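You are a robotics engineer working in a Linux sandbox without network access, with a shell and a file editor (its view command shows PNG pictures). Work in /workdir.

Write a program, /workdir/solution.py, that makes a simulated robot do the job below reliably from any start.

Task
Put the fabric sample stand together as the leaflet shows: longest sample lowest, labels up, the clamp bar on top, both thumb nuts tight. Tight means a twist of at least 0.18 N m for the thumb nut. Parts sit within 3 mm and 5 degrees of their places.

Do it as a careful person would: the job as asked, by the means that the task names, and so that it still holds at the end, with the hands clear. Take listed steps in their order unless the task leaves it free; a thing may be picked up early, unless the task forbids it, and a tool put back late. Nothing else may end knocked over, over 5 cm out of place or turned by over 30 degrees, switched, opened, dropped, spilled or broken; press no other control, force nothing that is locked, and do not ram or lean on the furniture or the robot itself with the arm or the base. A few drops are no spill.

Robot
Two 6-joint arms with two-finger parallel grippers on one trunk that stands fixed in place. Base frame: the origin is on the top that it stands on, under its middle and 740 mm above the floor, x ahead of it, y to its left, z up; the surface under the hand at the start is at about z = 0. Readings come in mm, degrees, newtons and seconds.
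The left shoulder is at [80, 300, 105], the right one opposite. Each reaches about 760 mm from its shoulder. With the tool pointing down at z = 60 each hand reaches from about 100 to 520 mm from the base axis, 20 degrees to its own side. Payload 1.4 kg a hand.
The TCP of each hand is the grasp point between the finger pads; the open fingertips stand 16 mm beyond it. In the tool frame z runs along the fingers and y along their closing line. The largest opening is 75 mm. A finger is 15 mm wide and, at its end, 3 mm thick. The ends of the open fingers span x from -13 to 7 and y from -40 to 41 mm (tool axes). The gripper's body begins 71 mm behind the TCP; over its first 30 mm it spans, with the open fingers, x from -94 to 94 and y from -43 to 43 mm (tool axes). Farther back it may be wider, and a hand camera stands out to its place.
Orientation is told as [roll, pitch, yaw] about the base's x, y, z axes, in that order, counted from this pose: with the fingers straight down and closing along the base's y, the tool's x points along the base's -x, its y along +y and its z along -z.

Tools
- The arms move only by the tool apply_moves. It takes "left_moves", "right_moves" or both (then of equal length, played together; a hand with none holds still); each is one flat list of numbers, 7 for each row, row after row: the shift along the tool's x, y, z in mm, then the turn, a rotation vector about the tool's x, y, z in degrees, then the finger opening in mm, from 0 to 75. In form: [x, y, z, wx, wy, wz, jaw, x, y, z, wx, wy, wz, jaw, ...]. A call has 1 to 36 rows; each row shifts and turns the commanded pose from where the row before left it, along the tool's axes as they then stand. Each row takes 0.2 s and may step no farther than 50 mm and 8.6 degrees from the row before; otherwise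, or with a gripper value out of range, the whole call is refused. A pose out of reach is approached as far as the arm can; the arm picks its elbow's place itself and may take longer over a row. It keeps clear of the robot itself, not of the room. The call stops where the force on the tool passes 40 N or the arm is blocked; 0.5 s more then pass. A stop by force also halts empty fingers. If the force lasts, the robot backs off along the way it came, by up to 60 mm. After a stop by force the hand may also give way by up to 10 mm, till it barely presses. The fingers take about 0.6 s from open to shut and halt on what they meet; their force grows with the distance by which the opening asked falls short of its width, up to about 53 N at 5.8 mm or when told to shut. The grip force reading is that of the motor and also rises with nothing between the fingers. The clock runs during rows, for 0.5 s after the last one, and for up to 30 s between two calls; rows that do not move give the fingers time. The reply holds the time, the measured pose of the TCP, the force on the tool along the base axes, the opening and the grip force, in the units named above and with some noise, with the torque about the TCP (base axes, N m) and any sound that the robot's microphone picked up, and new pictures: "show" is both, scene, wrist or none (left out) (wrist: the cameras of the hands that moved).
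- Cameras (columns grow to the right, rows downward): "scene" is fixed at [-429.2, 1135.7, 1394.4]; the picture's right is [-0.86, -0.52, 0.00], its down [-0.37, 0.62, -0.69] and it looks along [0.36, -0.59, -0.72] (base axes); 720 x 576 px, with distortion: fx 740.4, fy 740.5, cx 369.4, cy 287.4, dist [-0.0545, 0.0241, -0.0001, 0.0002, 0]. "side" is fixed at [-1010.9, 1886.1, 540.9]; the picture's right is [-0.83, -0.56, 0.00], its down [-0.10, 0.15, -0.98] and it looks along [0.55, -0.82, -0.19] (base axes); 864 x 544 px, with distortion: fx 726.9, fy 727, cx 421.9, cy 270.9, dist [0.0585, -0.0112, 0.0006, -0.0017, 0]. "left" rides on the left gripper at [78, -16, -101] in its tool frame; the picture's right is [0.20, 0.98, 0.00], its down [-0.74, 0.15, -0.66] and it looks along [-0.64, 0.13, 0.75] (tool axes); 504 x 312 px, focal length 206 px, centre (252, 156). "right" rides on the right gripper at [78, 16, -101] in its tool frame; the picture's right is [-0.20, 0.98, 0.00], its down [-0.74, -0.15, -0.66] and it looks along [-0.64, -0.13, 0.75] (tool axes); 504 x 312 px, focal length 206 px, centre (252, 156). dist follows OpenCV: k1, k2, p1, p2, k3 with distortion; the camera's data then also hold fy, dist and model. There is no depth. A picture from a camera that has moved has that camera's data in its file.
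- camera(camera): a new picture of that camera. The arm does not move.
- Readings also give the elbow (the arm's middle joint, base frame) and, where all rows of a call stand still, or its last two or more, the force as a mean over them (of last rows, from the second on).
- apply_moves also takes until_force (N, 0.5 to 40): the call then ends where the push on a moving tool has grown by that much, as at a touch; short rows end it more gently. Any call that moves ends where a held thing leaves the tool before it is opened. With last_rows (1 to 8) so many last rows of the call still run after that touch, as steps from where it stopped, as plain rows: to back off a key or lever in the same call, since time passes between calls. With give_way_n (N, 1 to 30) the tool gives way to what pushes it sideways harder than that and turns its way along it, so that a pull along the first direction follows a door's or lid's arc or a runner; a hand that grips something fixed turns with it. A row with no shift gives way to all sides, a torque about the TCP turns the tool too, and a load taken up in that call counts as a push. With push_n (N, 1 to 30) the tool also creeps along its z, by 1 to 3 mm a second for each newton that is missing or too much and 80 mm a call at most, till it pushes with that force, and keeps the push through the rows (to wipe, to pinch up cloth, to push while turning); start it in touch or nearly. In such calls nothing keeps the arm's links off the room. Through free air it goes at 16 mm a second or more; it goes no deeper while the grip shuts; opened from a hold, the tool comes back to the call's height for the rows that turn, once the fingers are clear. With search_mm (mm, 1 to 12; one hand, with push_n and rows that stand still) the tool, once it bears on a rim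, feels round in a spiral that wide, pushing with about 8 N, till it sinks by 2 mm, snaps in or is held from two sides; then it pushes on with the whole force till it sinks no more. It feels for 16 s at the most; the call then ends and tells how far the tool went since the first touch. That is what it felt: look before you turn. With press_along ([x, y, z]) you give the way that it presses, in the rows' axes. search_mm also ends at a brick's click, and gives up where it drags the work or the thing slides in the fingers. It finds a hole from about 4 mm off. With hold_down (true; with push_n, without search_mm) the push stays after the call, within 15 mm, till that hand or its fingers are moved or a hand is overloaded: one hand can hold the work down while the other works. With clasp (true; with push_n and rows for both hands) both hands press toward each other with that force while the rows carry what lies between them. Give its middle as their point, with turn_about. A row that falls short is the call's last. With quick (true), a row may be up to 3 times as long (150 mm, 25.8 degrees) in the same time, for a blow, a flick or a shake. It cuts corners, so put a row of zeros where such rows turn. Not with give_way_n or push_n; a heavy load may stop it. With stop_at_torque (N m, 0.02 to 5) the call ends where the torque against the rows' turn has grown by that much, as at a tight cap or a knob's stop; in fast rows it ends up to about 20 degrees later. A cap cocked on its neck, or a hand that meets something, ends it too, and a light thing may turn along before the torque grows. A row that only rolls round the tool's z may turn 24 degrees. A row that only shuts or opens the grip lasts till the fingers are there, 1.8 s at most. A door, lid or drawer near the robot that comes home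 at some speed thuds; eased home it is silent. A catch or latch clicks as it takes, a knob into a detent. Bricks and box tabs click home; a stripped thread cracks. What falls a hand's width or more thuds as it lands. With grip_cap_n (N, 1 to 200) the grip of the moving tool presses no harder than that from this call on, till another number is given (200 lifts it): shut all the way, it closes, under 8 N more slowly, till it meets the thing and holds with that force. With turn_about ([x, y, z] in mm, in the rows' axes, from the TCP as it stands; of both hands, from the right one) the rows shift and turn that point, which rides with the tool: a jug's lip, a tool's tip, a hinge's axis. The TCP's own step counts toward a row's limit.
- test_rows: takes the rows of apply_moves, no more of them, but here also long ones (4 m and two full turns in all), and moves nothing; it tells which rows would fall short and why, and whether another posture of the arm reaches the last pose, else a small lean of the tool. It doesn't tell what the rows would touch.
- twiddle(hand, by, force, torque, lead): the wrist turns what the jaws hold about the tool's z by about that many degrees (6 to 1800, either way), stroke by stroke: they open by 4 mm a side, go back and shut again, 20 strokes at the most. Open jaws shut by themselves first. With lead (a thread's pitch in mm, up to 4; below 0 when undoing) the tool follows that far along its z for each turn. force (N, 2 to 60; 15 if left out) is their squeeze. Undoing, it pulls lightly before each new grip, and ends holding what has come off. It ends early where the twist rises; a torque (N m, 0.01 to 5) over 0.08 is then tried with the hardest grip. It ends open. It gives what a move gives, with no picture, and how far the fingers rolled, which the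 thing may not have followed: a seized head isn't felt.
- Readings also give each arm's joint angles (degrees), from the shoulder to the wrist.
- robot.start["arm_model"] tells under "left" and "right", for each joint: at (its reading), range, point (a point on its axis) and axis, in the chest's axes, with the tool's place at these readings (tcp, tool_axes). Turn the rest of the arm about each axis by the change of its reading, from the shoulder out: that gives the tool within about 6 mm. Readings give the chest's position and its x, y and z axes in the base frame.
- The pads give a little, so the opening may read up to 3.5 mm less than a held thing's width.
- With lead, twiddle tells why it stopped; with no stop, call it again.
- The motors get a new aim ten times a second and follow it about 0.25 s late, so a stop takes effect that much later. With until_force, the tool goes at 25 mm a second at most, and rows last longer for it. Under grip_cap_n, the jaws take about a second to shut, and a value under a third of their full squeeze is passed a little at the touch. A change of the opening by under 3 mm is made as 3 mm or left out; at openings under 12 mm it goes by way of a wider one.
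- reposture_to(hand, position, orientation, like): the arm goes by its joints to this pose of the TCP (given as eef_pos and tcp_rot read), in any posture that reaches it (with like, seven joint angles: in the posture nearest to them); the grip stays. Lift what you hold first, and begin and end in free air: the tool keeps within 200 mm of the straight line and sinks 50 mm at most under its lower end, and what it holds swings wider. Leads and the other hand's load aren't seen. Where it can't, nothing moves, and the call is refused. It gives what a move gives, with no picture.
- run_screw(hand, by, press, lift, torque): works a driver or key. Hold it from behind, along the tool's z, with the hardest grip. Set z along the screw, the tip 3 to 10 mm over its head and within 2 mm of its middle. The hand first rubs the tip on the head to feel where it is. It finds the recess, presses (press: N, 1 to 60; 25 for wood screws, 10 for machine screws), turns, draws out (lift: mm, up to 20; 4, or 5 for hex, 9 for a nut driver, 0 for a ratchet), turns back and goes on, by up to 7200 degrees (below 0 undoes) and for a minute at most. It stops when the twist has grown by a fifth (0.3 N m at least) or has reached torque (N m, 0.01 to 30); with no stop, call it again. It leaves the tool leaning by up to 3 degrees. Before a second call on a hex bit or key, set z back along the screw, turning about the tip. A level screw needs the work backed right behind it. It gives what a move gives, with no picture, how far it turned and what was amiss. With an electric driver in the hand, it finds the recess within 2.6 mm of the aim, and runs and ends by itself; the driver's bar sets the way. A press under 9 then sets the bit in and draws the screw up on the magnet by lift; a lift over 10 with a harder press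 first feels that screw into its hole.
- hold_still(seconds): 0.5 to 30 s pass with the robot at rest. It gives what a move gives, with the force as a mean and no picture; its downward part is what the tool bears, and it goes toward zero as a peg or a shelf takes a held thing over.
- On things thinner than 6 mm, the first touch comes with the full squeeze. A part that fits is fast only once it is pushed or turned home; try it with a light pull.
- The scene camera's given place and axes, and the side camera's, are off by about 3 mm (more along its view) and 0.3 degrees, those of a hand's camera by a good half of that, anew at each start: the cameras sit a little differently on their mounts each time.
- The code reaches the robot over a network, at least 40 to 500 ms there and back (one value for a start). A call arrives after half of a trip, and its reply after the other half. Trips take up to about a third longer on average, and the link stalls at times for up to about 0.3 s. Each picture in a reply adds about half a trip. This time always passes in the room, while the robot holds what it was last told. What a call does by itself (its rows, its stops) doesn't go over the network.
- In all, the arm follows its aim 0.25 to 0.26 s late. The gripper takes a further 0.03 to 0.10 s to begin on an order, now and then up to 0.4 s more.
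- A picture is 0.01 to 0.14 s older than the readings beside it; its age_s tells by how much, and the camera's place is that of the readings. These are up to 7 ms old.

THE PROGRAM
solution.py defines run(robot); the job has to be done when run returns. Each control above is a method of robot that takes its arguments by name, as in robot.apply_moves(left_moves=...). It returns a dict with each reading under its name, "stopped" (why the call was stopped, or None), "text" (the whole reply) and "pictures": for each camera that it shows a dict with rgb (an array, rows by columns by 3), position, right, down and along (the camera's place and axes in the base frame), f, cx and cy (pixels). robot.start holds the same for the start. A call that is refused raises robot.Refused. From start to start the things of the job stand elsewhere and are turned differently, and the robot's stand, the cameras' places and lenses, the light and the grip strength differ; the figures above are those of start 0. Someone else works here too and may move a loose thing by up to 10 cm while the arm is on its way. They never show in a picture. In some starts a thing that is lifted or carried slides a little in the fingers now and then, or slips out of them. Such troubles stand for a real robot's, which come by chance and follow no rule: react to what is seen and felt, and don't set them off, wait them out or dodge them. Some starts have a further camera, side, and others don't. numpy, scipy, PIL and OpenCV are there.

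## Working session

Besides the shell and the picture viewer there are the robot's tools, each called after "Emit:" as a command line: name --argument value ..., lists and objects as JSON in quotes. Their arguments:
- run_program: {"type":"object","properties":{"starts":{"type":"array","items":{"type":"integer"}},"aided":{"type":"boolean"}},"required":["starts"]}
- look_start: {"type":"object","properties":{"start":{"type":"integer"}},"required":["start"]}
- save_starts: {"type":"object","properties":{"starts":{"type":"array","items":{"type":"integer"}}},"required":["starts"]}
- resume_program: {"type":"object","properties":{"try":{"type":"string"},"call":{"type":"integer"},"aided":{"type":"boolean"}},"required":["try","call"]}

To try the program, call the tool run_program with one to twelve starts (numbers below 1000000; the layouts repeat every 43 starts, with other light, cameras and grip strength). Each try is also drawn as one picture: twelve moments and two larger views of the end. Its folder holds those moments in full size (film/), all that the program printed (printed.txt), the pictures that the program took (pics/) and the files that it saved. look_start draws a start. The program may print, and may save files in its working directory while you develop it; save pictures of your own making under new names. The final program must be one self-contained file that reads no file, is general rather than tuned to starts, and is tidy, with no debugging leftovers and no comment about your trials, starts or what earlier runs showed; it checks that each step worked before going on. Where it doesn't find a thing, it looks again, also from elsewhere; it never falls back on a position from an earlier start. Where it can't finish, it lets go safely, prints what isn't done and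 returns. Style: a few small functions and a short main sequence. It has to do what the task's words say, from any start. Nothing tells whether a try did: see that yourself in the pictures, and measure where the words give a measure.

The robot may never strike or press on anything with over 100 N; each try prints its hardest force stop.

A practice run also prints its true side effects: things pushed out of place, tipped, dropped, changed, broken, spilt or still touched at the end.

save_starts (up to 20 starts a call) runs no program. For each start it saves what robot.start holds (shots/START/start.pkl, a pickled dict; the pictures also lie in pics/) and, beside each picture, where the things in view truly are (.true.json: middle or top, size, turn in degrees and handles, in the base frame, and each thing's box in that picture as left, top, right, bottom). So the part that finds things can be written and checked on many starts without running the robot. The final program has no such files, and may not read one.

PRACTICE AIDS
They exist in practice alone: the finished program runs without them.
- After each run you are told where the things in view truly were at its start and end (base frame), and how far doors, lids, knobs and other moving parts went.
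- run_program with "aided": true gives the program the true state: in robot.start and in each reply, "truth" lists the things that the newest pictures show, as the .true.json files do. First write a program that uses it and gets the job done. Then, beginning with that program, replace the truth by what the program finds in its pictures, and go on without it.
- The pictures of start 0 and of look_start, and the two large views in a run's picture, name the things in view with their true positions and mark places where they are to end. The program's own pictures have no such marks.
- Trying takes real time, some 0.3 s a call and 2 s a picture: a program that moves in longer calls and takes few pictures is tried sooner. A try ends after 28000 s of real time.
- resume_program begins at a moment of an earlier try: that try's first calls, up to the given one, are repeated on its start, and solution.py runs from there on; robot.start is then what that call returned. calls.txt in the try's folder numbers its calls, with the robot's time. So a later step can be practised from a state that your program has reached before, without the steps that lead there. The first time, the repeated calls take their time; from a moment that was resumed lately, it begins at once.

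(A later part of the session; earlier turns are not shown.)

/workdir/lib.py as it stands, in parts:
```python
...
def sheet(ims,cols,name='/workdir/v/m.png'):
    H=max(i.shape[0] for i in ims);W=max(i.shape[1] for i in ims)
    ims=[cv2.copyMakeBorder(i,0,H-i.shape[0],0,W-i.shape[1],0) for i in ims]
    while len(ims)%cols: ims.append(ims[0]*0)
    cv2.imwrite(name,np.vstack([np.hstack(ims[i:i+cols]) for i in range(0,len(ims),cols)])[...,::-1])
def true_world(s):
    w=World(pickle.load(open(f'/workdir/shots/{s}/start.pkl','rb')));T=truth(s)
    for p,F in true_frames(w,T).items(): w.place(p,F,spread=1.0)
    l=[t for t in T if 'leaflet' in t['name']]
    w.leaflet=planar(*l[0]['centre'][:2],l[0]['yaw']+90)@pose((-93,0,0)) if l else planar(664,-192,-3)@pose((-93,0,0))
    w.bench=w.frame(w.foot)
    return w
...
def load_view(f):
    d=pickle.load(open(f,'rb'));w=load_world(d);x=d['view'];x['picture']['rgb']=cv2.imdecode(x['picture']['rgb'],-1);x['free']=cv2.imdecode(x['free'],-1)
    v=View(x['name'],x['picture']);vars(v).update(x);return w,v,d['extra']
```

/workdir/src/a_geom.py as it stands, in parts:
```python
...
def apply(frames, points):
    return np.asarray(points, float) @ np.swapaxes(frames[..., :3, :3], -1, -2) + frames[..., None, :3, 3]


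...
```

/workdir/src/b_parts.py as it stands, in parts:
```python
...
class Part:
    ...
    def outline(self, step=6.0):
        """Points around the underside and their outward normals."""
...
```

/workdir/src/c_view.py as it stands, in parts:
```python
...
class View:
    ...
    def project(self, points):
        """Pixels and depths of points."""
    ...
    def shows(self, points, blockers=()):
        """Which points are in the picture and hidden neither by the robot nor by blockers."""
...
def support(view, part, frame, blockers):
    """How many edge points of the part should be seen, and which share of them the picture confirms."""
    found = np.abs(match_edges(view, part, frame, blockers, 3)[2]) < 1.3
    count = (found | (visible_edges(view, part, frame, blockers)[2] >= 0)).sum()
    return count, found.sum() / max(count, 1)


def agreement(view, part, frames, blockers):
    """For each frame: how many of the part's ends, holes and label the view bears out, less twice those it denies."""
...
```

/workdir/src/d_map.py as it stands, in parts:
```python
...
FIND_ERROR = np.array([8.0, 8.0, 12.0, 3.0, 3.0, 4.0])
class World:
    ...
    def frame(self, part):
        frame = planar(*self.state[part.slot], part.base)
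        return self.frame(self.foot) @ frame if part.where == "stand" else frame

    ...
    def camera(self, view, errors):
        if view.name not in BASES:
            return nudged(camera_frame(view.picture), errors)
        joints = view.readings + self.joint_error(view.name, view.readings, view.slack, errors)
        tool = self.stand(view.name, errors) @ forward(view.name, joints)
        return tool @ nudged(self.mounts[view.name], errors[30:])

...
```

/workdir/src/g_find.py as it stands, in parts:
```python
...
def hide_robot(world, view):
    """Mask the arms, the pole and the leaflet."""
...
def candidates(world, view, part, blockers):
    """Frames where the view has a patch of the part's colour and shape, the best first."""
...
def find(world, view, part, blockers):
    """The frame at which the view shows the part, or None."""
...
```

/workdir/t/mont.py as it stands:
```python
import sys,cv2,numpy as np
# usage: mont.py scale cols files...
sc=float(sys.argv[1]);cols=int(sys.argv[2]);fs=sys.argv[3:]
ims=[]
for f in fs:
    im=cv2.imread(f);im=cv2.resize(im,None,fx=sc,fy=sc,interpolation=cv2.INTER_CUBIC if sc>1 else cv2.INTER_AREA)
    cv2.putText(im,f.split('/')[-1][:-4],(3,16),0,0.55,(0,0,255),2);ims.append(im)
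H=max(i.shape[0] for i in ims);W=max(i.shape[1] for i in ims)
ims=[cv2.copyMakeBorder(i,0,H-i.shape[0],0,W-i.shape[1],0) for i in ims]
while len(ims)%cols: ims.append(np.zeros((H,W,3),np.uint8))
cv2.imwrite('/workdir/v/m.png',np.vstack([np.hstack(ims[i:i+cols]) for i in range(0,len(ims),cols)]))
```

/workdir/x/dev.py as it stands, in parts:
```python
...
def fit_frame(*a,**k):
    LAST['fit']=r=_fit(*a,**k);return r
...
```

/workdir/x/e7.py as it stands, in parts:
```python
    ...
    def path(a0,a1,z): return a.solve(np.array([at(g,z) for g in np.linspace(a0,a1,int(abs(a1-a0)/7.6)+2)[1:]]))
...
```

View /workdir/v/m.png

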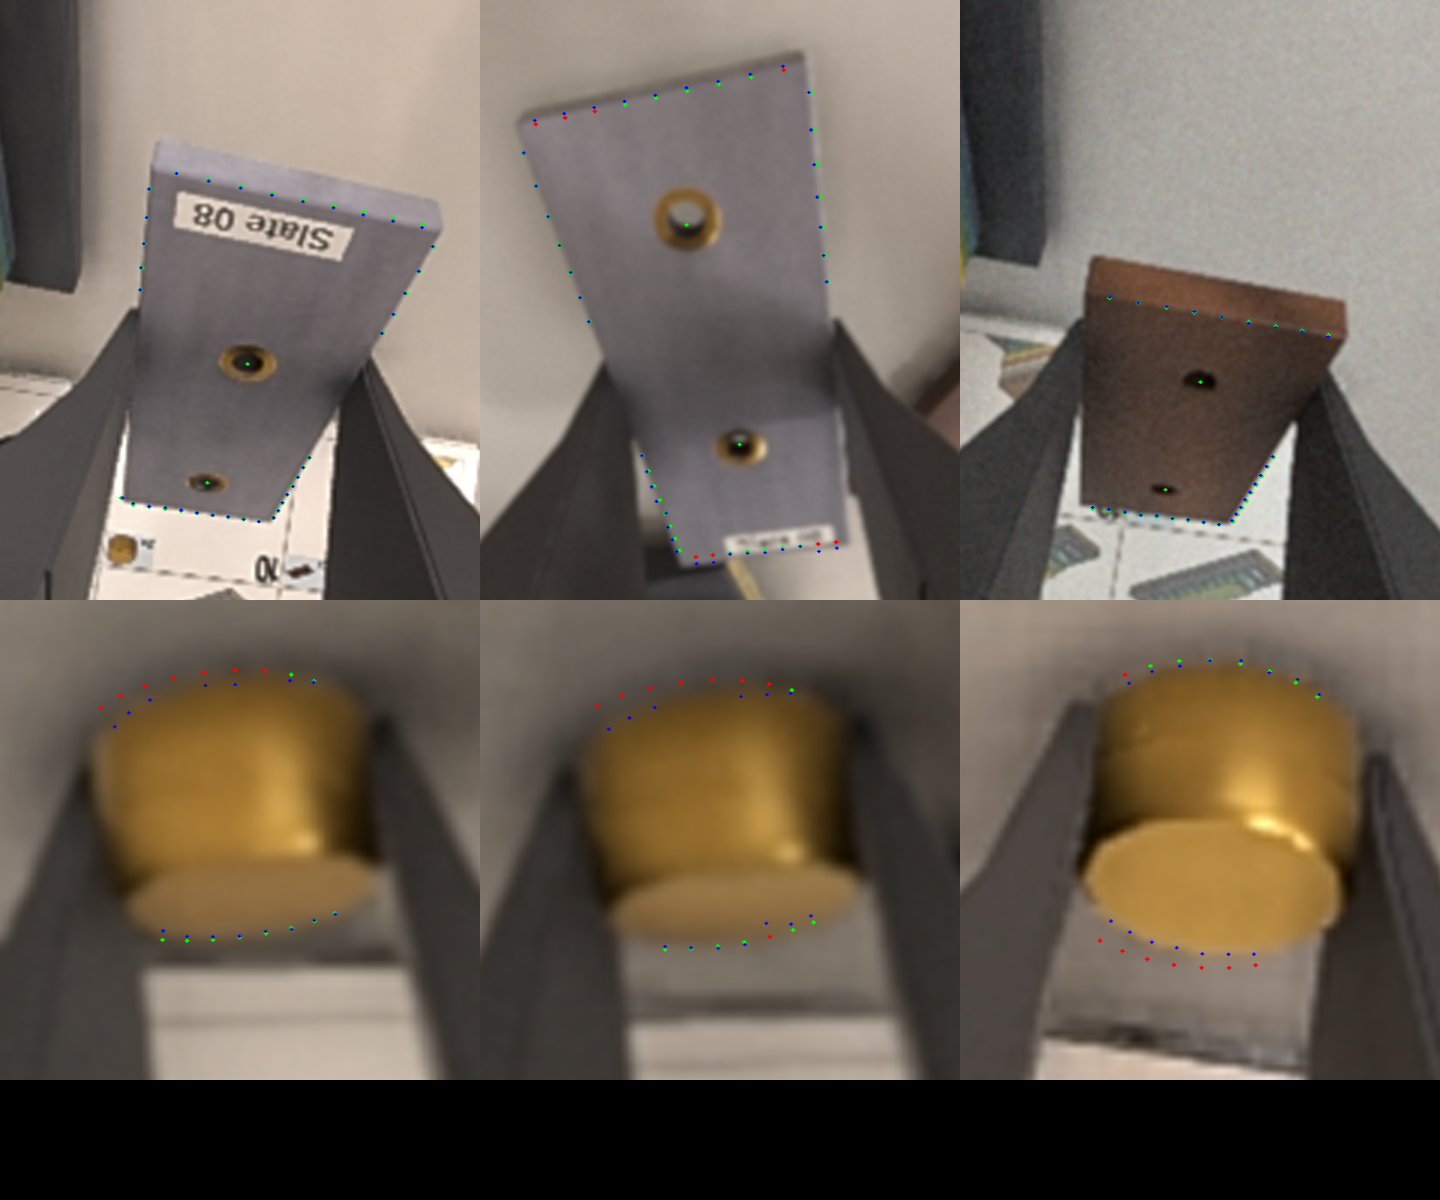

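```bash
cd /workdir && ls runs/027_start147/d01[78]* | tr '\n' ' '; f=($(ls runs/027_start147/d01[78]* | sed -n '4p;5p')); python3 t/mont.py 0.72 3 ${f[@]} runs/027_start190/d0050.jpg; grep -B4 -A6 "neither" runs/027_start190/dbg.txt | cut -c1-160
```

```text
runs/027_start147/d0170.jpg runs/027_start147/d0171.jpg runs/027_start147/d0175.jpg runs/027_start147/d0176.jpg runs/027_start147/d0180.jpg runs/027_start147/d0182.jpg runs/027_start147/d0186.jpg [123]  threaded right first thumb nut [-0.2  0.3 -0.6] q [29.7 32.9 66.5 63.2  1.2  0.7] load [455.2 -81.8  91.6 -89.6] [([456.0, -81.0, 100.0], 13.0, 0), ([175
[123]  let go [455.2 -81.8  91.6 -89.6] [455.4 -82.1  91.5 -89.6] [([456.0, -81.0, 100.0], 13.0, 0), ([175.0, -42.0, 9.0], -142.0, 0)]
[123]   open M [0.08, -0.08, -0.01] [-0.7, -0.8, 2.1] 25.5
[125] PLAN t=231 second thumb nut [627.9 204.5   0.   -0. ] None
[125] TROUBLE neither arm can get at the second thumb nut
[131]   obs left dcam 0.2 0.1 foot teal | lost beig seco
[132]   obs scene dcam 0.0 0.0 foot navy teal gree yell red  grey clam | lost beig seco
[134]   obs left dcam 0.2 0.1 teal gree red  seco | lost beig
[135]   obs scene dcam 0.0 0.0 foot navy teal gree yell red  grey clam | lost beig
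[135] PLAN t=243 second thumb nut [174.5 -43.7   0.   -0.1] ('mount', 'right', 0.0, array([   0.4,    0.6,    0. , -120. ]), 15, array([ 42. ,   0. ,  91.5, -75
[139]   obs right dcam 0.4 0.1 foot teal gree yell red  seco | lost beig
```

View /workdir/v/m.png

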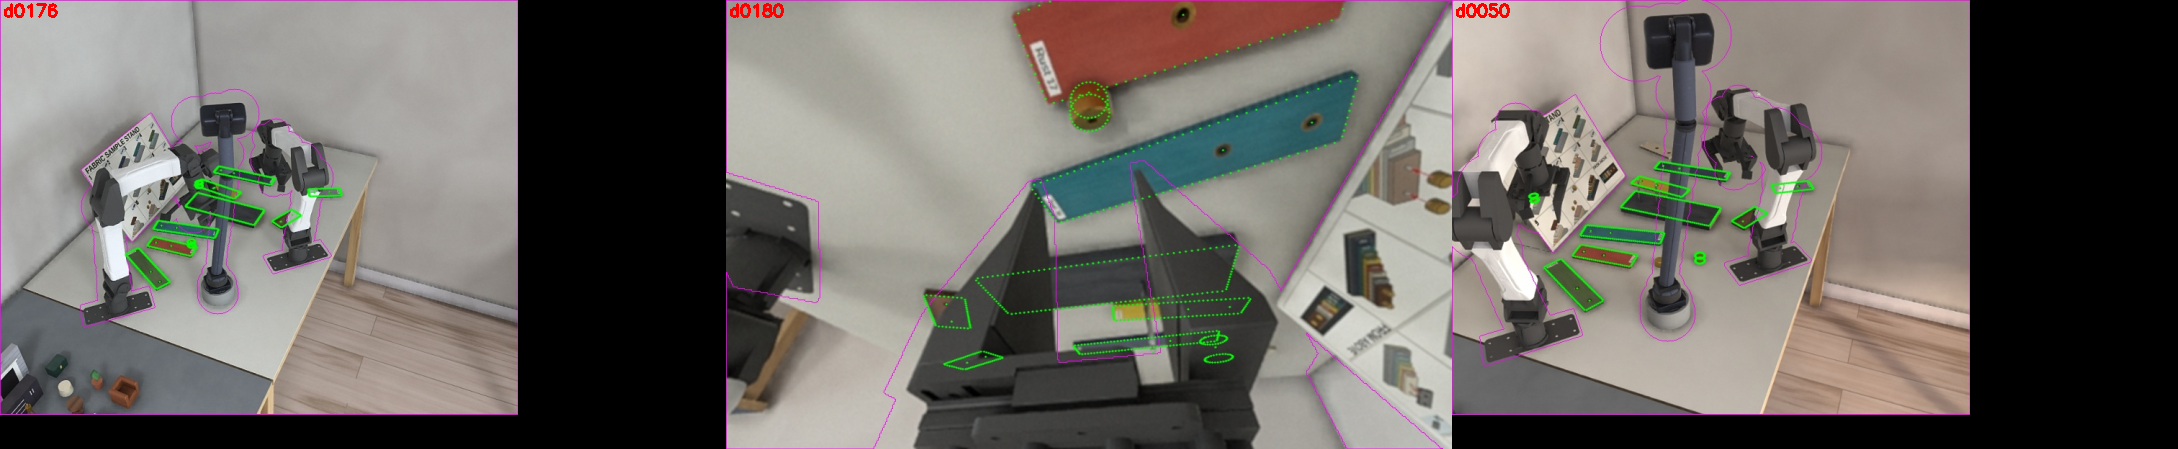

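```bash
cd /workdir
cat > t/fd.py <<'E'
import sys;sys.path.insert(0,'/workdir')
from lib import *
# fd.py run part-index: why a part is (not) found in each view, using the truth
d=glob.glob(f'runs/{sys.argv[1]}*')[0];k=int(sys.argv[2]);tw=true_world(int(d.split('start')[1])%43);T=tw.frame(tw.parts[k]);ims=[]
for f in sorted(glob.glob(d+'/o*.pkl'))[:int(sys.argv[3])]:
    w,v,_=load_view(f);hide_robot(w,v);p=w.parts[k]
    pts=apply(T,p.outline()[0]);vis=v.shows(pts).mean()
    if vis<.3: continue
    C=[norm((c-T)[:2,3]).round() for c in candidates(w,v,p,[])]
    F=fit_frame(v,p,T,T,FIND_ERROR,(6,4,3,2,2),[],False)
    r=v.camera[:3,3]-T[:3,3]
    print(f[-8:-4],v.name,'vis',round(vis,2),'d',round(norm(r)),'el',round(r[2]/norm(r),2),'cand',*C,'sup',np.round(support(v,p,F,[]),2),'agr',agreement(v,p,F[None],[]).round(1),'found',find(w,v,p,[]) is not None)
    c=np.int32(v.project(T[:3,3])[0]);im=cv2.copyMakeBorder(v.picture['rgb'],80,80,80,80,0)[c[1]+40:c[1]+120,c[0]+20:c[0]+140];ims.append(cv2.resize(im,None,fx=3,fy=3,interpolation=cv2.INTER_CUBIC))
sheet(ims[-8:],4)
E
python3 t/fd.py 027_start190 6 45 | tail -22
```

```text
0039 left vis 0.59 d 831 el 0.33 cand sup [52.    0.87] agr [-0.8] found False
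0040 scene vis 0.61 d 1924 el 0.46 cand 4.0 36.0 68.0 sup [58.    0.98] agr [-0.9] found False
0044 right vis 1.0 d 703 el 0.39 cand 5.0 30.0 37.0 69.0 sup [98.    0.97] agr [-5.1] found False
0050 scene vis 0.61 d 1924 el 0.46 cand 4.0 36.0 65.0 sup [58.    0.97] agr [-0.7] found False
0055 scene vis 0.61 d 1924 el 0.46 cand 4.0 36.0 65.0 sup [58.    0.97] agr [-0.7] found False
0059 left vis 1.0 d 737 el 0.35 cand 4.0 31.0 36.0 sup [99.    0.84] agr [-5.] found False
0060 scene vis 0.61 d 1924 el 0.46 cand 4.0 36.0 65.0 sup [58.    0.97] agr [-0.8] found False
0064 right vis 0.89 d 607 el 0.43 cand 5.0 37.0 28.0 sup [92.    0.96] agr [-6.4] found False
0069 left vis 0.79 d 863 el 0.32 cand 9.0 29.0 40.0 sup [71.    0.93] agr [-1.3] found False
0070 scene vis 0.59 d 1924 el 0.46 cand 4.0 36.0 68.0 sup [57.    0.96] agr [-0.8] found False
0074 right vis 1.0 d 671 el 0.41 cand 5.0 sup [99.    0.88] agr [-5.9] found False
0075 scene vis 0.59 d 1924 el 0.46 cand 4.0 36.0 65.0 sup [57.    0.96] agr [-0.7] found False
0080 scene vis 0.59 d 1924 el 0.46 cand 4.0 36.0 65.0 sup [57.    0.96] agr [-0.8] found False
0084 right vis 0.8 d 672 el 0.4 cand 9.0 39.0 sup [78.   0.9] agr [-4.8] found False
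0085 scene vis 0.59 d 1924 el 0.46 cand 4.0 36.0 65.0 sup [57.    0.96] agr [-0.8] found False
0087 right vis 0.32 d 578 el 0.47 cand sup [26.    0.81] agr [0.4] found False
0088 scene vis 0.59 d 1924 el 0.46 cand 4.0 36.0 sup [57.    0.96] agr [-0.7] found False
0093 scene vis 0.59 d 1924 el 0.46 cand 4.0 36.0 68.0 sup [57.    0.96] agr [-0.7] found False
0098 scene vis 0.59 d 1924 el 0.46 cand 4.0 36.0 68.0 sup [57.    0.96] agr [-0.7] found False
0100 right vis 0.77 d 493 el 0.5 cand 13.0 45.0 sup [77.    0.97] agr [-2.5] found False
0101 scene vis 0.59 d 1924 el 0.46 cand 4.0 36.0 68.0 sup [57.    0.96] agr [-0.7] found False
0104 scene vis 0.59 d 1924 el 0.46 cand 4.0 36.0 68.0 sup [57.    0.96] agr [-0.7] found False
```

```bash
cd /workdir && wc -l src/*.py x/*.py
```

```text
   133 src/a_geom.py
    55 src/b_parts.py
   217 src/c_view.py
   190 src/d_map.py
   269 src/e_plan.py
   142 src/f_arm.py
   149 src/g_find.py
   237 src/h_skills.py
   128 src/i_job.py
     3 x/a0.py
    20 x/a1.py
    62 x/common.py
    65 x/dev.py
    65 x/e1.py
    38 x/e10.py
    38 x/e2.py
    17 x/e3.py
    29 x/e4.py
    11 x/e5.py
    20 x/e6.py
    15 x/e7.py
    25 x/e8.py
    30 x/e9.py
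    34 x/nuts.py
    18 x/s1.py
  2010 total
```

```bash
cd /workdir && cat src/a_geom.py src/b_parts.py
```

```text
"""Put the fabric sample stand together.

The cameras feed one map that holds the places of the parts and the errors of the arms.
Each part is taken by a planned grasp, measured in the hand, and lowered onto the posts.
Lengths are in mm, angles in degrees, forces in newtons.
"""
from contextlib import suppress
from dataclasses import dataclass
from itertools import product

import cv2
import numpy as np
from numpy.linalg import inv, norm
from scipy.spatial.transform import Rotation

# ---------------------------------------------------------------- geometry and kinematics

DOWN = np.diag([-1.0, 1.0, -1.0])
UP = np.array([0.0, 0.0, 1.0])
BASES = {"left": np.array([60.0, 300.0]), "right": np.array([60.0, -300.0])}
SHOULDER_OUT, SHOULDER_HEIGHT = 20.0, 105.1
LINKS = np.array([264.0, 252.24, 74.0])
ELBOW_STRAIGHT = 13.77
WRIST_IN_TOOL = np.array([-44.0, 0.0, -166.3])
JOINT_LOW = np.array([-140.0, -80.0, 26.0, -85.0, -80.0, -114.0])
JOINT_HIGH = np.array([140.0, 110.0, 165.0, 85.0, 80.0, 114.0])
LEVERS = np.array([7.5, 7.0, 5.5, 4.2, 3.0, 1.6])
SHOULDER = np.eye(6)[1]
FINGERTIP = 16.0
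TIP = np.array([[1, 0, 0, 0], [0, 1, 0, 0], [0, 0, 1, -FINGERTIP], [0, 0, 0, 1]])


def rot(vector):
    return cv2.Rodrigues(np.radians(np.asarray(vector, float)))[0]


def rotvec(matrix):
    return Rotation.from_matrix(matrix).as_rotvec(degrees=True)


def unit(angle):
    return np.array([np.cos(np.radians(angle)), np.sin(np.radians(angle)), 0.0])


def heading(vector):
    return np.degrees(np.arctan2(vector[..., 1], vector[..., 0]))


def wrap(angle):
    return (angle + 180) % 360 - 180


def pose(position=(0, 0, 0), turn=np.eye(3)):
    matrix = np.eye(4)
    matrix[:3, :3], matrix[:3, 3] = turn, position
    return matrix


def planar(x, y, yaw, z=0.0):
    return pose((x, y, z), rot((0, 0, yaw)))


def raised(poses, height):
    return pose((0, 0, height)) @ poses


def nudged(frame, twist):
    """The frame shifted by twist[:3] and turned about its own origin by twist[3:]."""
    return pose(frame[:3, 3] + twist[:3], rot(twist[3:]) @ frame[:3, :3])


def twist_between(start, end):
    return np.r_[end[:3, 3] - start[:3, 3], rotvec(end[:3, :3] @ start[:3, :3].T)]


def apply(frames, points):
    return np.asarray(points, float) @ np.swapaxes(frames[..., :3, :3], -1, -2) + frames[..., None, :3, 3]


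def arm_points(side, joints):
    """Shoulder, elbow, wrist pitch joint and wrist middle for joints of shape (..., 6)."""
    pitch = np.radians(np.cumsum(joints[..., 1:4], -1) - [0, ELBOW_STRAIGHT, 0])
    zero = np.zeros_like(pitch[..., :1])
    out = SHOULDER_OUT + np.concatenate([zero, np.cumsum(LINKS * np.sin(pitch), -1)], -1)
    up = SHOULDER_HEIGHT + np.concatenate([zero, np.cumsum(LINKS * np.cos(pitch), -1)], -1)
    swing = np.radians(joints[..., :1])
    return np.stack([BASES[side][0] + out * np.cos(swing), BASES[side][1] + out * np.sin(swing), up], -1)


def forward(side, joints):
    """Tool poses for joints (swing, shoulder, elbow, wrist pitch, wrist yaw, roll)."""
    joints = np.asarray(joints, float)
    flat = joints.reshape(-1, 6)
    wrist = np.c_[flat[:, 1:4].sum(1) - 180, flat[:, 4:]]
    turn = Rotation.from_rotvec(flat[:, :1] * UP, degrees=True) * Rotation.from_euler("YXZ", wrist, degrees=True)
    poses = np.tile(np.eye(4), (len(flat), 1, 1))
    poses[:, :3, :3] = turn.as_matrix() @ DOWN
    poses[:, :3, 3] = arm_points(side, flat)[:, 3] - poses[:, :3, :3] @ WRIST_IN_TOOL
    return poses.reshape(joints.shape[:-1] + (4, 4))


def inverse(side, poses):
    """Joints for tool poses; the elbow comes out straight where a pose is too far away."""
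    wrist = poses[..., :3, 3] + poses[..., :3, :3] @ WRIST_IN_TOOL
    offset = wrist[..., :2] - BASES[side]
    swing = np.arctan2(offset[..., 1], offset[..., 0])
    turn = poses[..., :3, :3] @ DOWN
    cos, sin = np.cos(swing)[..., None], np.sin(swing)[..., None]
    along, across = cos * turn[..., 0, :] + sin * turn[..., 1, :], cos * turn[..., 1, :] - sin * turn[..., 0, :]
    pitch = np.arctan2(along[..., 2], turn[..., 2, 2])
    yaw, roll = -np.arcsin(np.clip(across[..., 2], -1, 1)), np.arctan2(across[..., 0], across[..., 1])
    out = norm(offset, axis=-1) - SHOULDER_OUT + LINKS[2] * np.sin(pitch)
    up = wrist[..., 2] - SHOULDER_HEIGHT + LINKS[2] * np.cos(pitch)
    bend = np.arccos(np.clip((out**2 + up**2 - LINKS[0]**2 - LINKS[1]**2) / (2 * LINKS[0] * LINKS[1]), -1, 1))
    shoulder = np.arctan2(out, up) - np.arctan2(LINKS[1] * np.sin(bend), LINKS[0] + LINKS[1] * np.cos(bend))
    elbow = bend + np.radians(ELBOW_STRAIGHT)
    return np.degrees(np.stack([swing, shoulder, elbow, pitch + np.pi - shoulder - elbow, yaw, roll], -1))


def read_pose(reply, side):
    turn = Rotation.from_euler("xyz", reply[side + "_tcp_rot"], degrees=True).as_matrix()
    return pose(reply[side + "_eef_pos"], turn @ DOWN)


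def tool_pose(position, yaw=0.0, lean=0.0):
    """Fingers down, closing across the direction yaw, with their tips swung ahead by lean."""
    return pose(position, rot((0, 0, yaw)) @ rot((0, -lean, 0)) @ DOWN)


def sensitivity(function, at, step=0.05):
    """Columns: the twist of the frame function(at) for a unit change of each entry of at."""
    frame = function(at)
    return np.array([twist_between(frame, function(at + step * one)) / step for one in np.eye(len(at))]).T
# ---------------------------------------------------------------- the parts

HOLE_FROM_END, HOLE_SPACING, LABEL_FROM_END = 22.0, 58.0, 8.0
NUT_LEAD_IN, NUT_CHAMFER = 6.5, 1.0
POSTS = np.array([[42.0, 0.0, 98.0], [100.0, 0.0, 98.0]])


@dataclass(eq=False)
class Part:
    """A part of the stand. Its frame lies in the middle of its underside, x toward its holes."""
    name: str
    kind: str
    size: tuple
    colour: tuple
    where: str = "lost"
    base: float = 0.0
    slot: slice = None

    @property
    def holes(self):
        far = self.size[0] / 2 - HOLE_FROM_END
        holes = np.array([[far - HOLE_SPACING, 0, self.size[2]], [far, 0, self.size[2]]])
        return holes if self.kind in ("sample", "bar") else holes[:0]

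    def outline(self, step=6.0):
        """Points around the underside and their outward normals."""
        half = np.array([*self.size[:2], 0]) / 2
        if self.kind == "nut":
            normals = np.array([unit(angle) for angle in range(0, 360, 12)])
            return normals * (half - NUT_CHAMFER), normals
        points, normals = [], []
        for angle in range(0, 360, 90):
            normal, tangent = unit(angle), unit(angle + 90)
            reach = abs(tangent @ half) - 4
            for along in np.linspace(-reach, reach, int(2 * reach / step) + 2):
                points.append(normal * half + tangent * along)
                normals.append(normal)
        return np.array(points), np.array(normals)


def kit():
    """The foot and the parts in the leaflet's order, with their colours as parts of the table's."""
    return [
        Part("foot", "foot", (280, 95.4, 19.2), (0.35, 0.36, 0.385)),
        Part("navy sample", "sample", (250, 50, 8), (0.30, 0.35, 0.51)),
        Part("teal sample", "sample", (229, 50, 8), (0.30, 0.60, 0.68)),
        Part("green sample", "sample", (208, 50, 8), (0.50, 0.60, 0.42)),
        Part("yellow sample", "sample", (187, 50, 8), (1.02, 0.89, 0.29)),
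        Part("red sample", "sample", (166, 50, 8), (0.87, 0.43, 0.365)),
        Part("beige sample", "sample", (145, 50, 8), (0.97, 0.93, 0.87)),
        Part("grey sample", "sample", (124, 50, 8), (0.67, 0.675, 0.74)),
        Part("clamp bar", "bar", (102, 50, 10), (0.50, 0.37, 0.31)),
        Part("first thumb nut", "nut", (26.6, 26.6, 16.6), (0.80, 0.63, 0.30)),
        Part("second thumb nut", "nut", (26.6, 26.6, 16.6), (0.80, 0.63, 0.30)),
    ]
```

```bash
cd /workdir && cat src/c_view.py
```

```text
# ---------------------------------------------------------------- pictures

GAMMA = 2.0
FINGER = np.array([[x, y, 18] for x in (8, -14) for y in (-1, 5)]
                  + [[x, y, -50] for x in (9, -32) for y in (-1, 28)]
                  + [[x, y, -72] for x in (9, -50) for y in (-1, 28)], float)
CROSS = np.array([[0, 0], [3, 0], [-3, 0], [0, 3], [0, -3]])
PALM = np.array(list(product((9, -94), (-46, 46), (-69, -100))), float)


def camera_frame(picture):
    left, _, right = np.linalg.svd(np.array([picture["right"], picture["down"], picture["along"]]).T)
    return pose(picture["position"], left @ right)


class View:
    """A picture with its camera and a mask of the pixels that the robot doesn't cover."""

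    def __init__(self, name, picture):
        self.name, self.picture = name, picture
        self.camera = camera_frame(picture)
        self.image = cv2.GaussianBlur((picture["rgb"].astype(np.float32) / 255)**GAMMA, (0, 0), 0.7)
        self.free = np.ones(self.image.shape[:2], np.uint8)
        self.readings = self.slack = self.tool = self.by_errors = None

    def project(self, points):
        """Pixels and depths of points."""
        local = (points - self.camera[:3, 3]) @ self.camera[:3, :3]
        depth = local[..., 2]
        flat = local[..., :2] / np.maximum(depth, 1.0)[..., None]
        lens = self.picture
        if lens.get("dist") is not None:
            k1, k2, p1, p2, k3 = lens["dist"]
            square = np.minimum((flat**2).sum(-1, keepdims=True), 2.0)
            flat = flat * (1 + square * (k1 + square * (k2 + square * k3)) + 2 * (flat @ [[p2], [p1]])) + square * [p2, p1]
        return flat * [lens["f"], lens.get("fy") or lens["f"]] + [lens["cx"] - 0.5, lens["cy"] - 0.5], depth

    def cover(self, points):
        """Mask the hull of points."""
        pixels, depth = self.project(points)
        if (depth > 10).sum() > 2:
            hull = cv2.convexHull(np.int32(np.clip(pixels[depth > 10], -5000, 5000).round()))
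            cv2.fillConvexPoly(self.free, hull, 0)

    def cover_balls(self, balls):
        for pixel, depth, radius in zip(*self.project(balls[:, :3]), balls[:, 3]):
            if depth > radius + 20 and norm(pixel) < 5000:
                cv2.circle(self.free, np.int32(pixel).tolist(), int(self.picture["f"] * radius / depth), 0, -1)

    def sample(self, pixels, image=None):
        grid = np.clip(pixels, -1e4, 1e4).astype(np.float32).reshape(len(pixels), -1, 2)
        image = self.image if image is None else image
        values = cv2.remap(image, grid, None, cv2.INTER_LINEAR, borderMode=cv2.BORDER_CONSTANT)
        return values.reshape(pixels.shape[:-1] + image.shape[2:])

    def shows(self, points, blockers=()):
        """Which points are in the picture and hidden neither by the robot nor by blockers."""
        pixels, depth = self.project(points)
        free = cv2.erode(self.free, np.ones((5, 5)), borderValue=0)
        seen = (depth > 30) & (self.sample(pixels, free) > 0)
        for size, frame in blockers:
            seen &= ~crosses_box(self.camera[:3, 3], points, size, frame)
        return seen

    def pull(self, points, directions):
        """How the pixels of points move along image directions for each mm that the points move."""
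        local = (points - self.camera[:3, 3]) @ self.camera[:3, :3]
        depth = local[:, 2:]
        gradient = np.c_[directions, -(directions * local[:, :2]).sum(1, keepdims=True) / depth]
        return (gradient * self.picture["f"] / depth) @ self.camera[:3, :3].T


def crosses_box(eye, points, size, frame, margin=2.0):
    start, ends = apply(inv(frame), [eye])[0], apply(inv(frame), points)
    high = np.array([size[0] / 2, size[1] / 2, size[2]]) + margin
    low = np.array([-high[0], -high[1], 0])
    rays = ends - start + 1e-9
    first, second = (low - start) / rays, (high - start) / rays
    enter, leave = np.minimum(first, second).max(-1), np.maximum(first, second).min(-1)
    return (enter < leave) & (enter < 1) & (leave > 0)


def tint(light):
    """Brightness and two hues, scaled so that shade counts for little."""
    red, green, blue = np.moveaxis(light**(1 / GAMMA), -1, 0)
    grey = (red + green + blue) / 3 + 0.03
    return np.stack([np.log(grey) / 3, (red - green) / grey, (blue - green) / grey], -1)


def face_tint(view, part, frame, blockers):
    """The tint of the part's upper face, or None where too little of it is in view."""
    points = apply(frame, part.outline()[0] * 0.6 + UP * part.size[2])
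    points = points[view.shows(points, blockers)]
    return np.median(tint(view.sample(view.project(points)[0])), 0) if len(points) > 3 else None


def visible_edges(view, part, frame, blockers):
    """Points on the part's edges, their outward normals, and the sign of the step in brightness there."""
    points, normals = part.outline()
    points, normals = apply(frame, points), normals @ frame[:3, :3].T
    facing = ((view.camera[:3, 3] - points) * normals).sum(1) > 0
    top = points + frame[:3, 2] * part.size[2]
    shaded = facing & (part.kind != "nut") & (frame[2, 3] < 12)
    use_top = ~facing | (part.kind != "nut")
    use_bottom = facing if part.kind == "nut" else shaded & (part.kind != "foot")
    name_plate = (normals @ frame[:3, 0] < -0.5) & (part.kind == "foot")
    signs = np.r_[-1.0 * (shaded & ~name_plate)[use_top], shaded[use_bottom]]
    points, normals = np.r_[top[use_top], points[use_bottom]], np.r_[normals[use_top], normals[use_bottom]]
    seen = view.shows(points, blockers)
    return points[seen], normals[seen], signs[seen]


def match_edges(view, part, frame, blockers, radius):
    """Edge points, the image normals there, how far along them the picture has each edge (or nan), how clearly."""
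    points, outward, signs = visible_edges(view, part, frame, blockers)
    if len(points) == 0:
        return points, np.zeros((0, 2)), np.zeros(0), np.zeros(0)
    pixels = view.project(points)[0]
    along = view.project(points + np.cross(frame[:3, 2], outward))[0] - pixels
    along /= norm(along, axis=1, keepdims=True) + 1e-9
    across = along[:, ::-1] * [-1, 1]
    across *= np.sign(((view.project(points + outward)[0] - pixels) * across).sum(1))[:, None]
    steps = np.arange(-radius - 3, radius + 3.1, 0.5)
    spread = np.arange(-1, 2) * (0.5 if part.kind == "nut" else 1.5)
    grid = pixels[:, None, None] + steps[:, None, None] * across[:, None, None] + spread[:, None] * along[:, None, None]
    light, free = view.sample(grid).mean(2), view.sample(grid[:, :, 1], view.free) > 0
    inner, outer, steps = light[:, :-8], light[:, 8:], steps[4:-4]
    slope = (light[:, 5:-3] - light[:, 3:-5]) * 255 / GAMMA
    strength = np.where(signs[:, None] == 0, norm(slope, axis=2), signs[:, None] * slope.sum(2) / np.sqrt(3))
    gain = ((inner + outer).mean(2) / 2 + 0.003)**(1 / GAMMA - 1) * free[:, 3:-5] * free[:, 5:-3]
    contrast = np.maximum(strength * gain, 0)
    appeal = contrast / (contrast + 12) * np.exp(-0.5 * (steps / radius)**2)
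    face = face_tint(view, part, frame, blockers)
    if face is not None:
        scale = [0, 0.5, 0.5] if part.kind == "nut" else 1
        inside, outside = (norm((tint(side) - face) * scale, axis=2) for side in (inner, outer))
        appeal /= 1 + np.where(signs[:, None] > 0, 0, inside / (0.06 + 0.25 * outside))**2
    appeal[:, 1:-1] *= (strength[:, 1:-1] >= strength[:, :-2]) & (strength[:, 1:-1] >= strength[:, 2:])
    each, peak = np.arange(len(points)), 1 + np.argmax(appeal[:, 1:-1], 1)
    before, best, after = (strength[each, peak + k] for k in (-1, 0, 1))
    offset = steps[peak] + 0.25 * (before - after) / np.minimum(before - 2 * best + after, -1e-6)
    clear = appeal[each, peak]
    return points, across, np.where(clear > 0.1, offset, np.nan), clear / 0.7


def match_holes(view, part, frame, blockers, radius=3.0):
    """For each hole in view: its middle and where the picture has it, in the plane of the part's face."""
    steps = np.arange(-12, 12.1, 0.5)
    flat = np.stack(np.meshgrid(steps, steps, [0]), -1)[:, :, 0]
    rim = norm(flat, axis=-1)
    found = []
    for hole in part.holes:
        points = apply(frame, hole + flat)
        if not view.shows(points[rim < 9], blockers).all():
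            continue
        patch = view.sample(view.project(points)[0])**(1 / GAMMA)
        face = np.median(patch[rim > 9], axis=0)
        contrast = norm(patch - face, axis=-1)
        level, grain = np.percentile(contrast[rim < 8], 85), np.median(contrast[rim > 9])
        contrast = np.clip(contrast / (0.5 * level + 1e-6), 0.4, 1) - 0.4
        middle = np.zeros(3)
        for _ in range(8):
            weight = contrast * (norm(flat - middle, axis=-1) < 8.5)
            middle = (flat * weight[..., None]).sum((0, 1)) / (weight.sum() + 1e-9)
        if norm(middle) < radius and level > 0.03 + 2 * grain:
            found.append(apply(frame, [hole, hole + middle]))
    return found


def measure(view, part, frame, blockers, radius, holes=False):
    """Misfits in pixels between the picture and the part at frame, with the points and their pull."""
    matches = match_edges(view, part, frame, blockers, radius)
    points, across, misfit, weight = (column[~np.isnan(matches[2])] for column in matches)
    for expected, found in match_holes(view, part, frame, blockers, 6.0) if holes else ():
        points, across = np.r_[points, [expected] * 2], np.r_[across, np.eye(2)]
        misfit = np.r_[misfit, view.project(found)[0] - view.project(expected)[0]]
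        weight = np.r_[weight, 15.0, 15.0]
    weight = weight / (1 + (misfit / max(0.5, radius / 3))**2)
    return points, view.pull(points, across), misfit, weight


def twist_rows(points, pull, origin):
    """How misfits answer to a twist of the points about origin."""
    return np.c_[pull, np.radians(np.cross(points - origin, pull))]


def support(view, part, frame, blockers):
    """How many edge points of the part should be seen, and which share of them the picture confirms."""
    found = np.abs(match_edges(view, part, frame, blockers, 3)[2]) < 1.3
    count = (found | (visible_edges(view, part, frame, blockers)[2] >= 0)).sum()
    return count, found.sum() / max(count, 1)


def agreement(view, part, frames, blockers):
    """For each frame: how many of the part's ends, holes and label the view bears out, less twice those it denies."""
    face, end = face_tint(view, part, frames[len(frames) // 2], blockers), part.size[0] / 2
    if face is None or part.kind == "nut":
        return np.zeros(len(frames))
    marks = [[[(side * (end + 8), y), (side * (end - 5), y)] for y in (14, 19)] for side in (-1, 1)]
    marks += [[[(x, 0), (x + step, 0)] for step in (-12, 12)] for x in part.holes[:, 0]]
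    marks += [[[(LABEL_FROM_END - end, y), (20 - end, y)] for y in (-12, 2)]] * (part.kind == "sample")
    spots = np.array([[*(mark + CROSS), beside] for mark, beside in np.reshape(marks, (-1, 2, 2))])
    points = apply(frames, np.insert(spots.reshape(-1, 2), 2, part.size[2], axis=1))
    tints = tint(view.sample(view.project(points)[0])).reshape(len(frames), len(spots), -1, 3)
    own, off_face = tint(np.array(part.colour)**GAMMA), (tints[:, :, -1] - face) * [0.6, 1, 1]
    contrast, first_hole, label = tints - tints[:, :, -1:], 4, 4 + 2 * len(part.holes)
    contrast = np.c_[norm(contrast[:, :first_hole, 0], axis=-1) / (0.03 + 0.1 * norm(own)),
                     -contrast[:, first_hole:label, :, 0].min(2) / 0.06, contrast[:, label:, :, 0].max(2) / 0.03]
    stands_out = 1 - 1 / (1 + contrast**3)
    on_face = 1 / (1 + (norm(off_face, axis=-1) / (norm(off_face + own * [0.6, 1, 1], axis=-1) + 1e-6))**4)
    votes = (2 * np.minimum(stands_out, on_face) - 1) * view.shows(points, blockers).reshape(tints.shape[:3]).all(2)
    return np.minimum(votes, 2 * votes).sum(1) / 2


def shown(view, part, frame, blockers):
    """Whether the view bears out the part at frame."""
    return support(view, part, frame, blockers)[1] > 0.5 and agreement(view, part, frame[None], blockers)[0] > -0.5
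```

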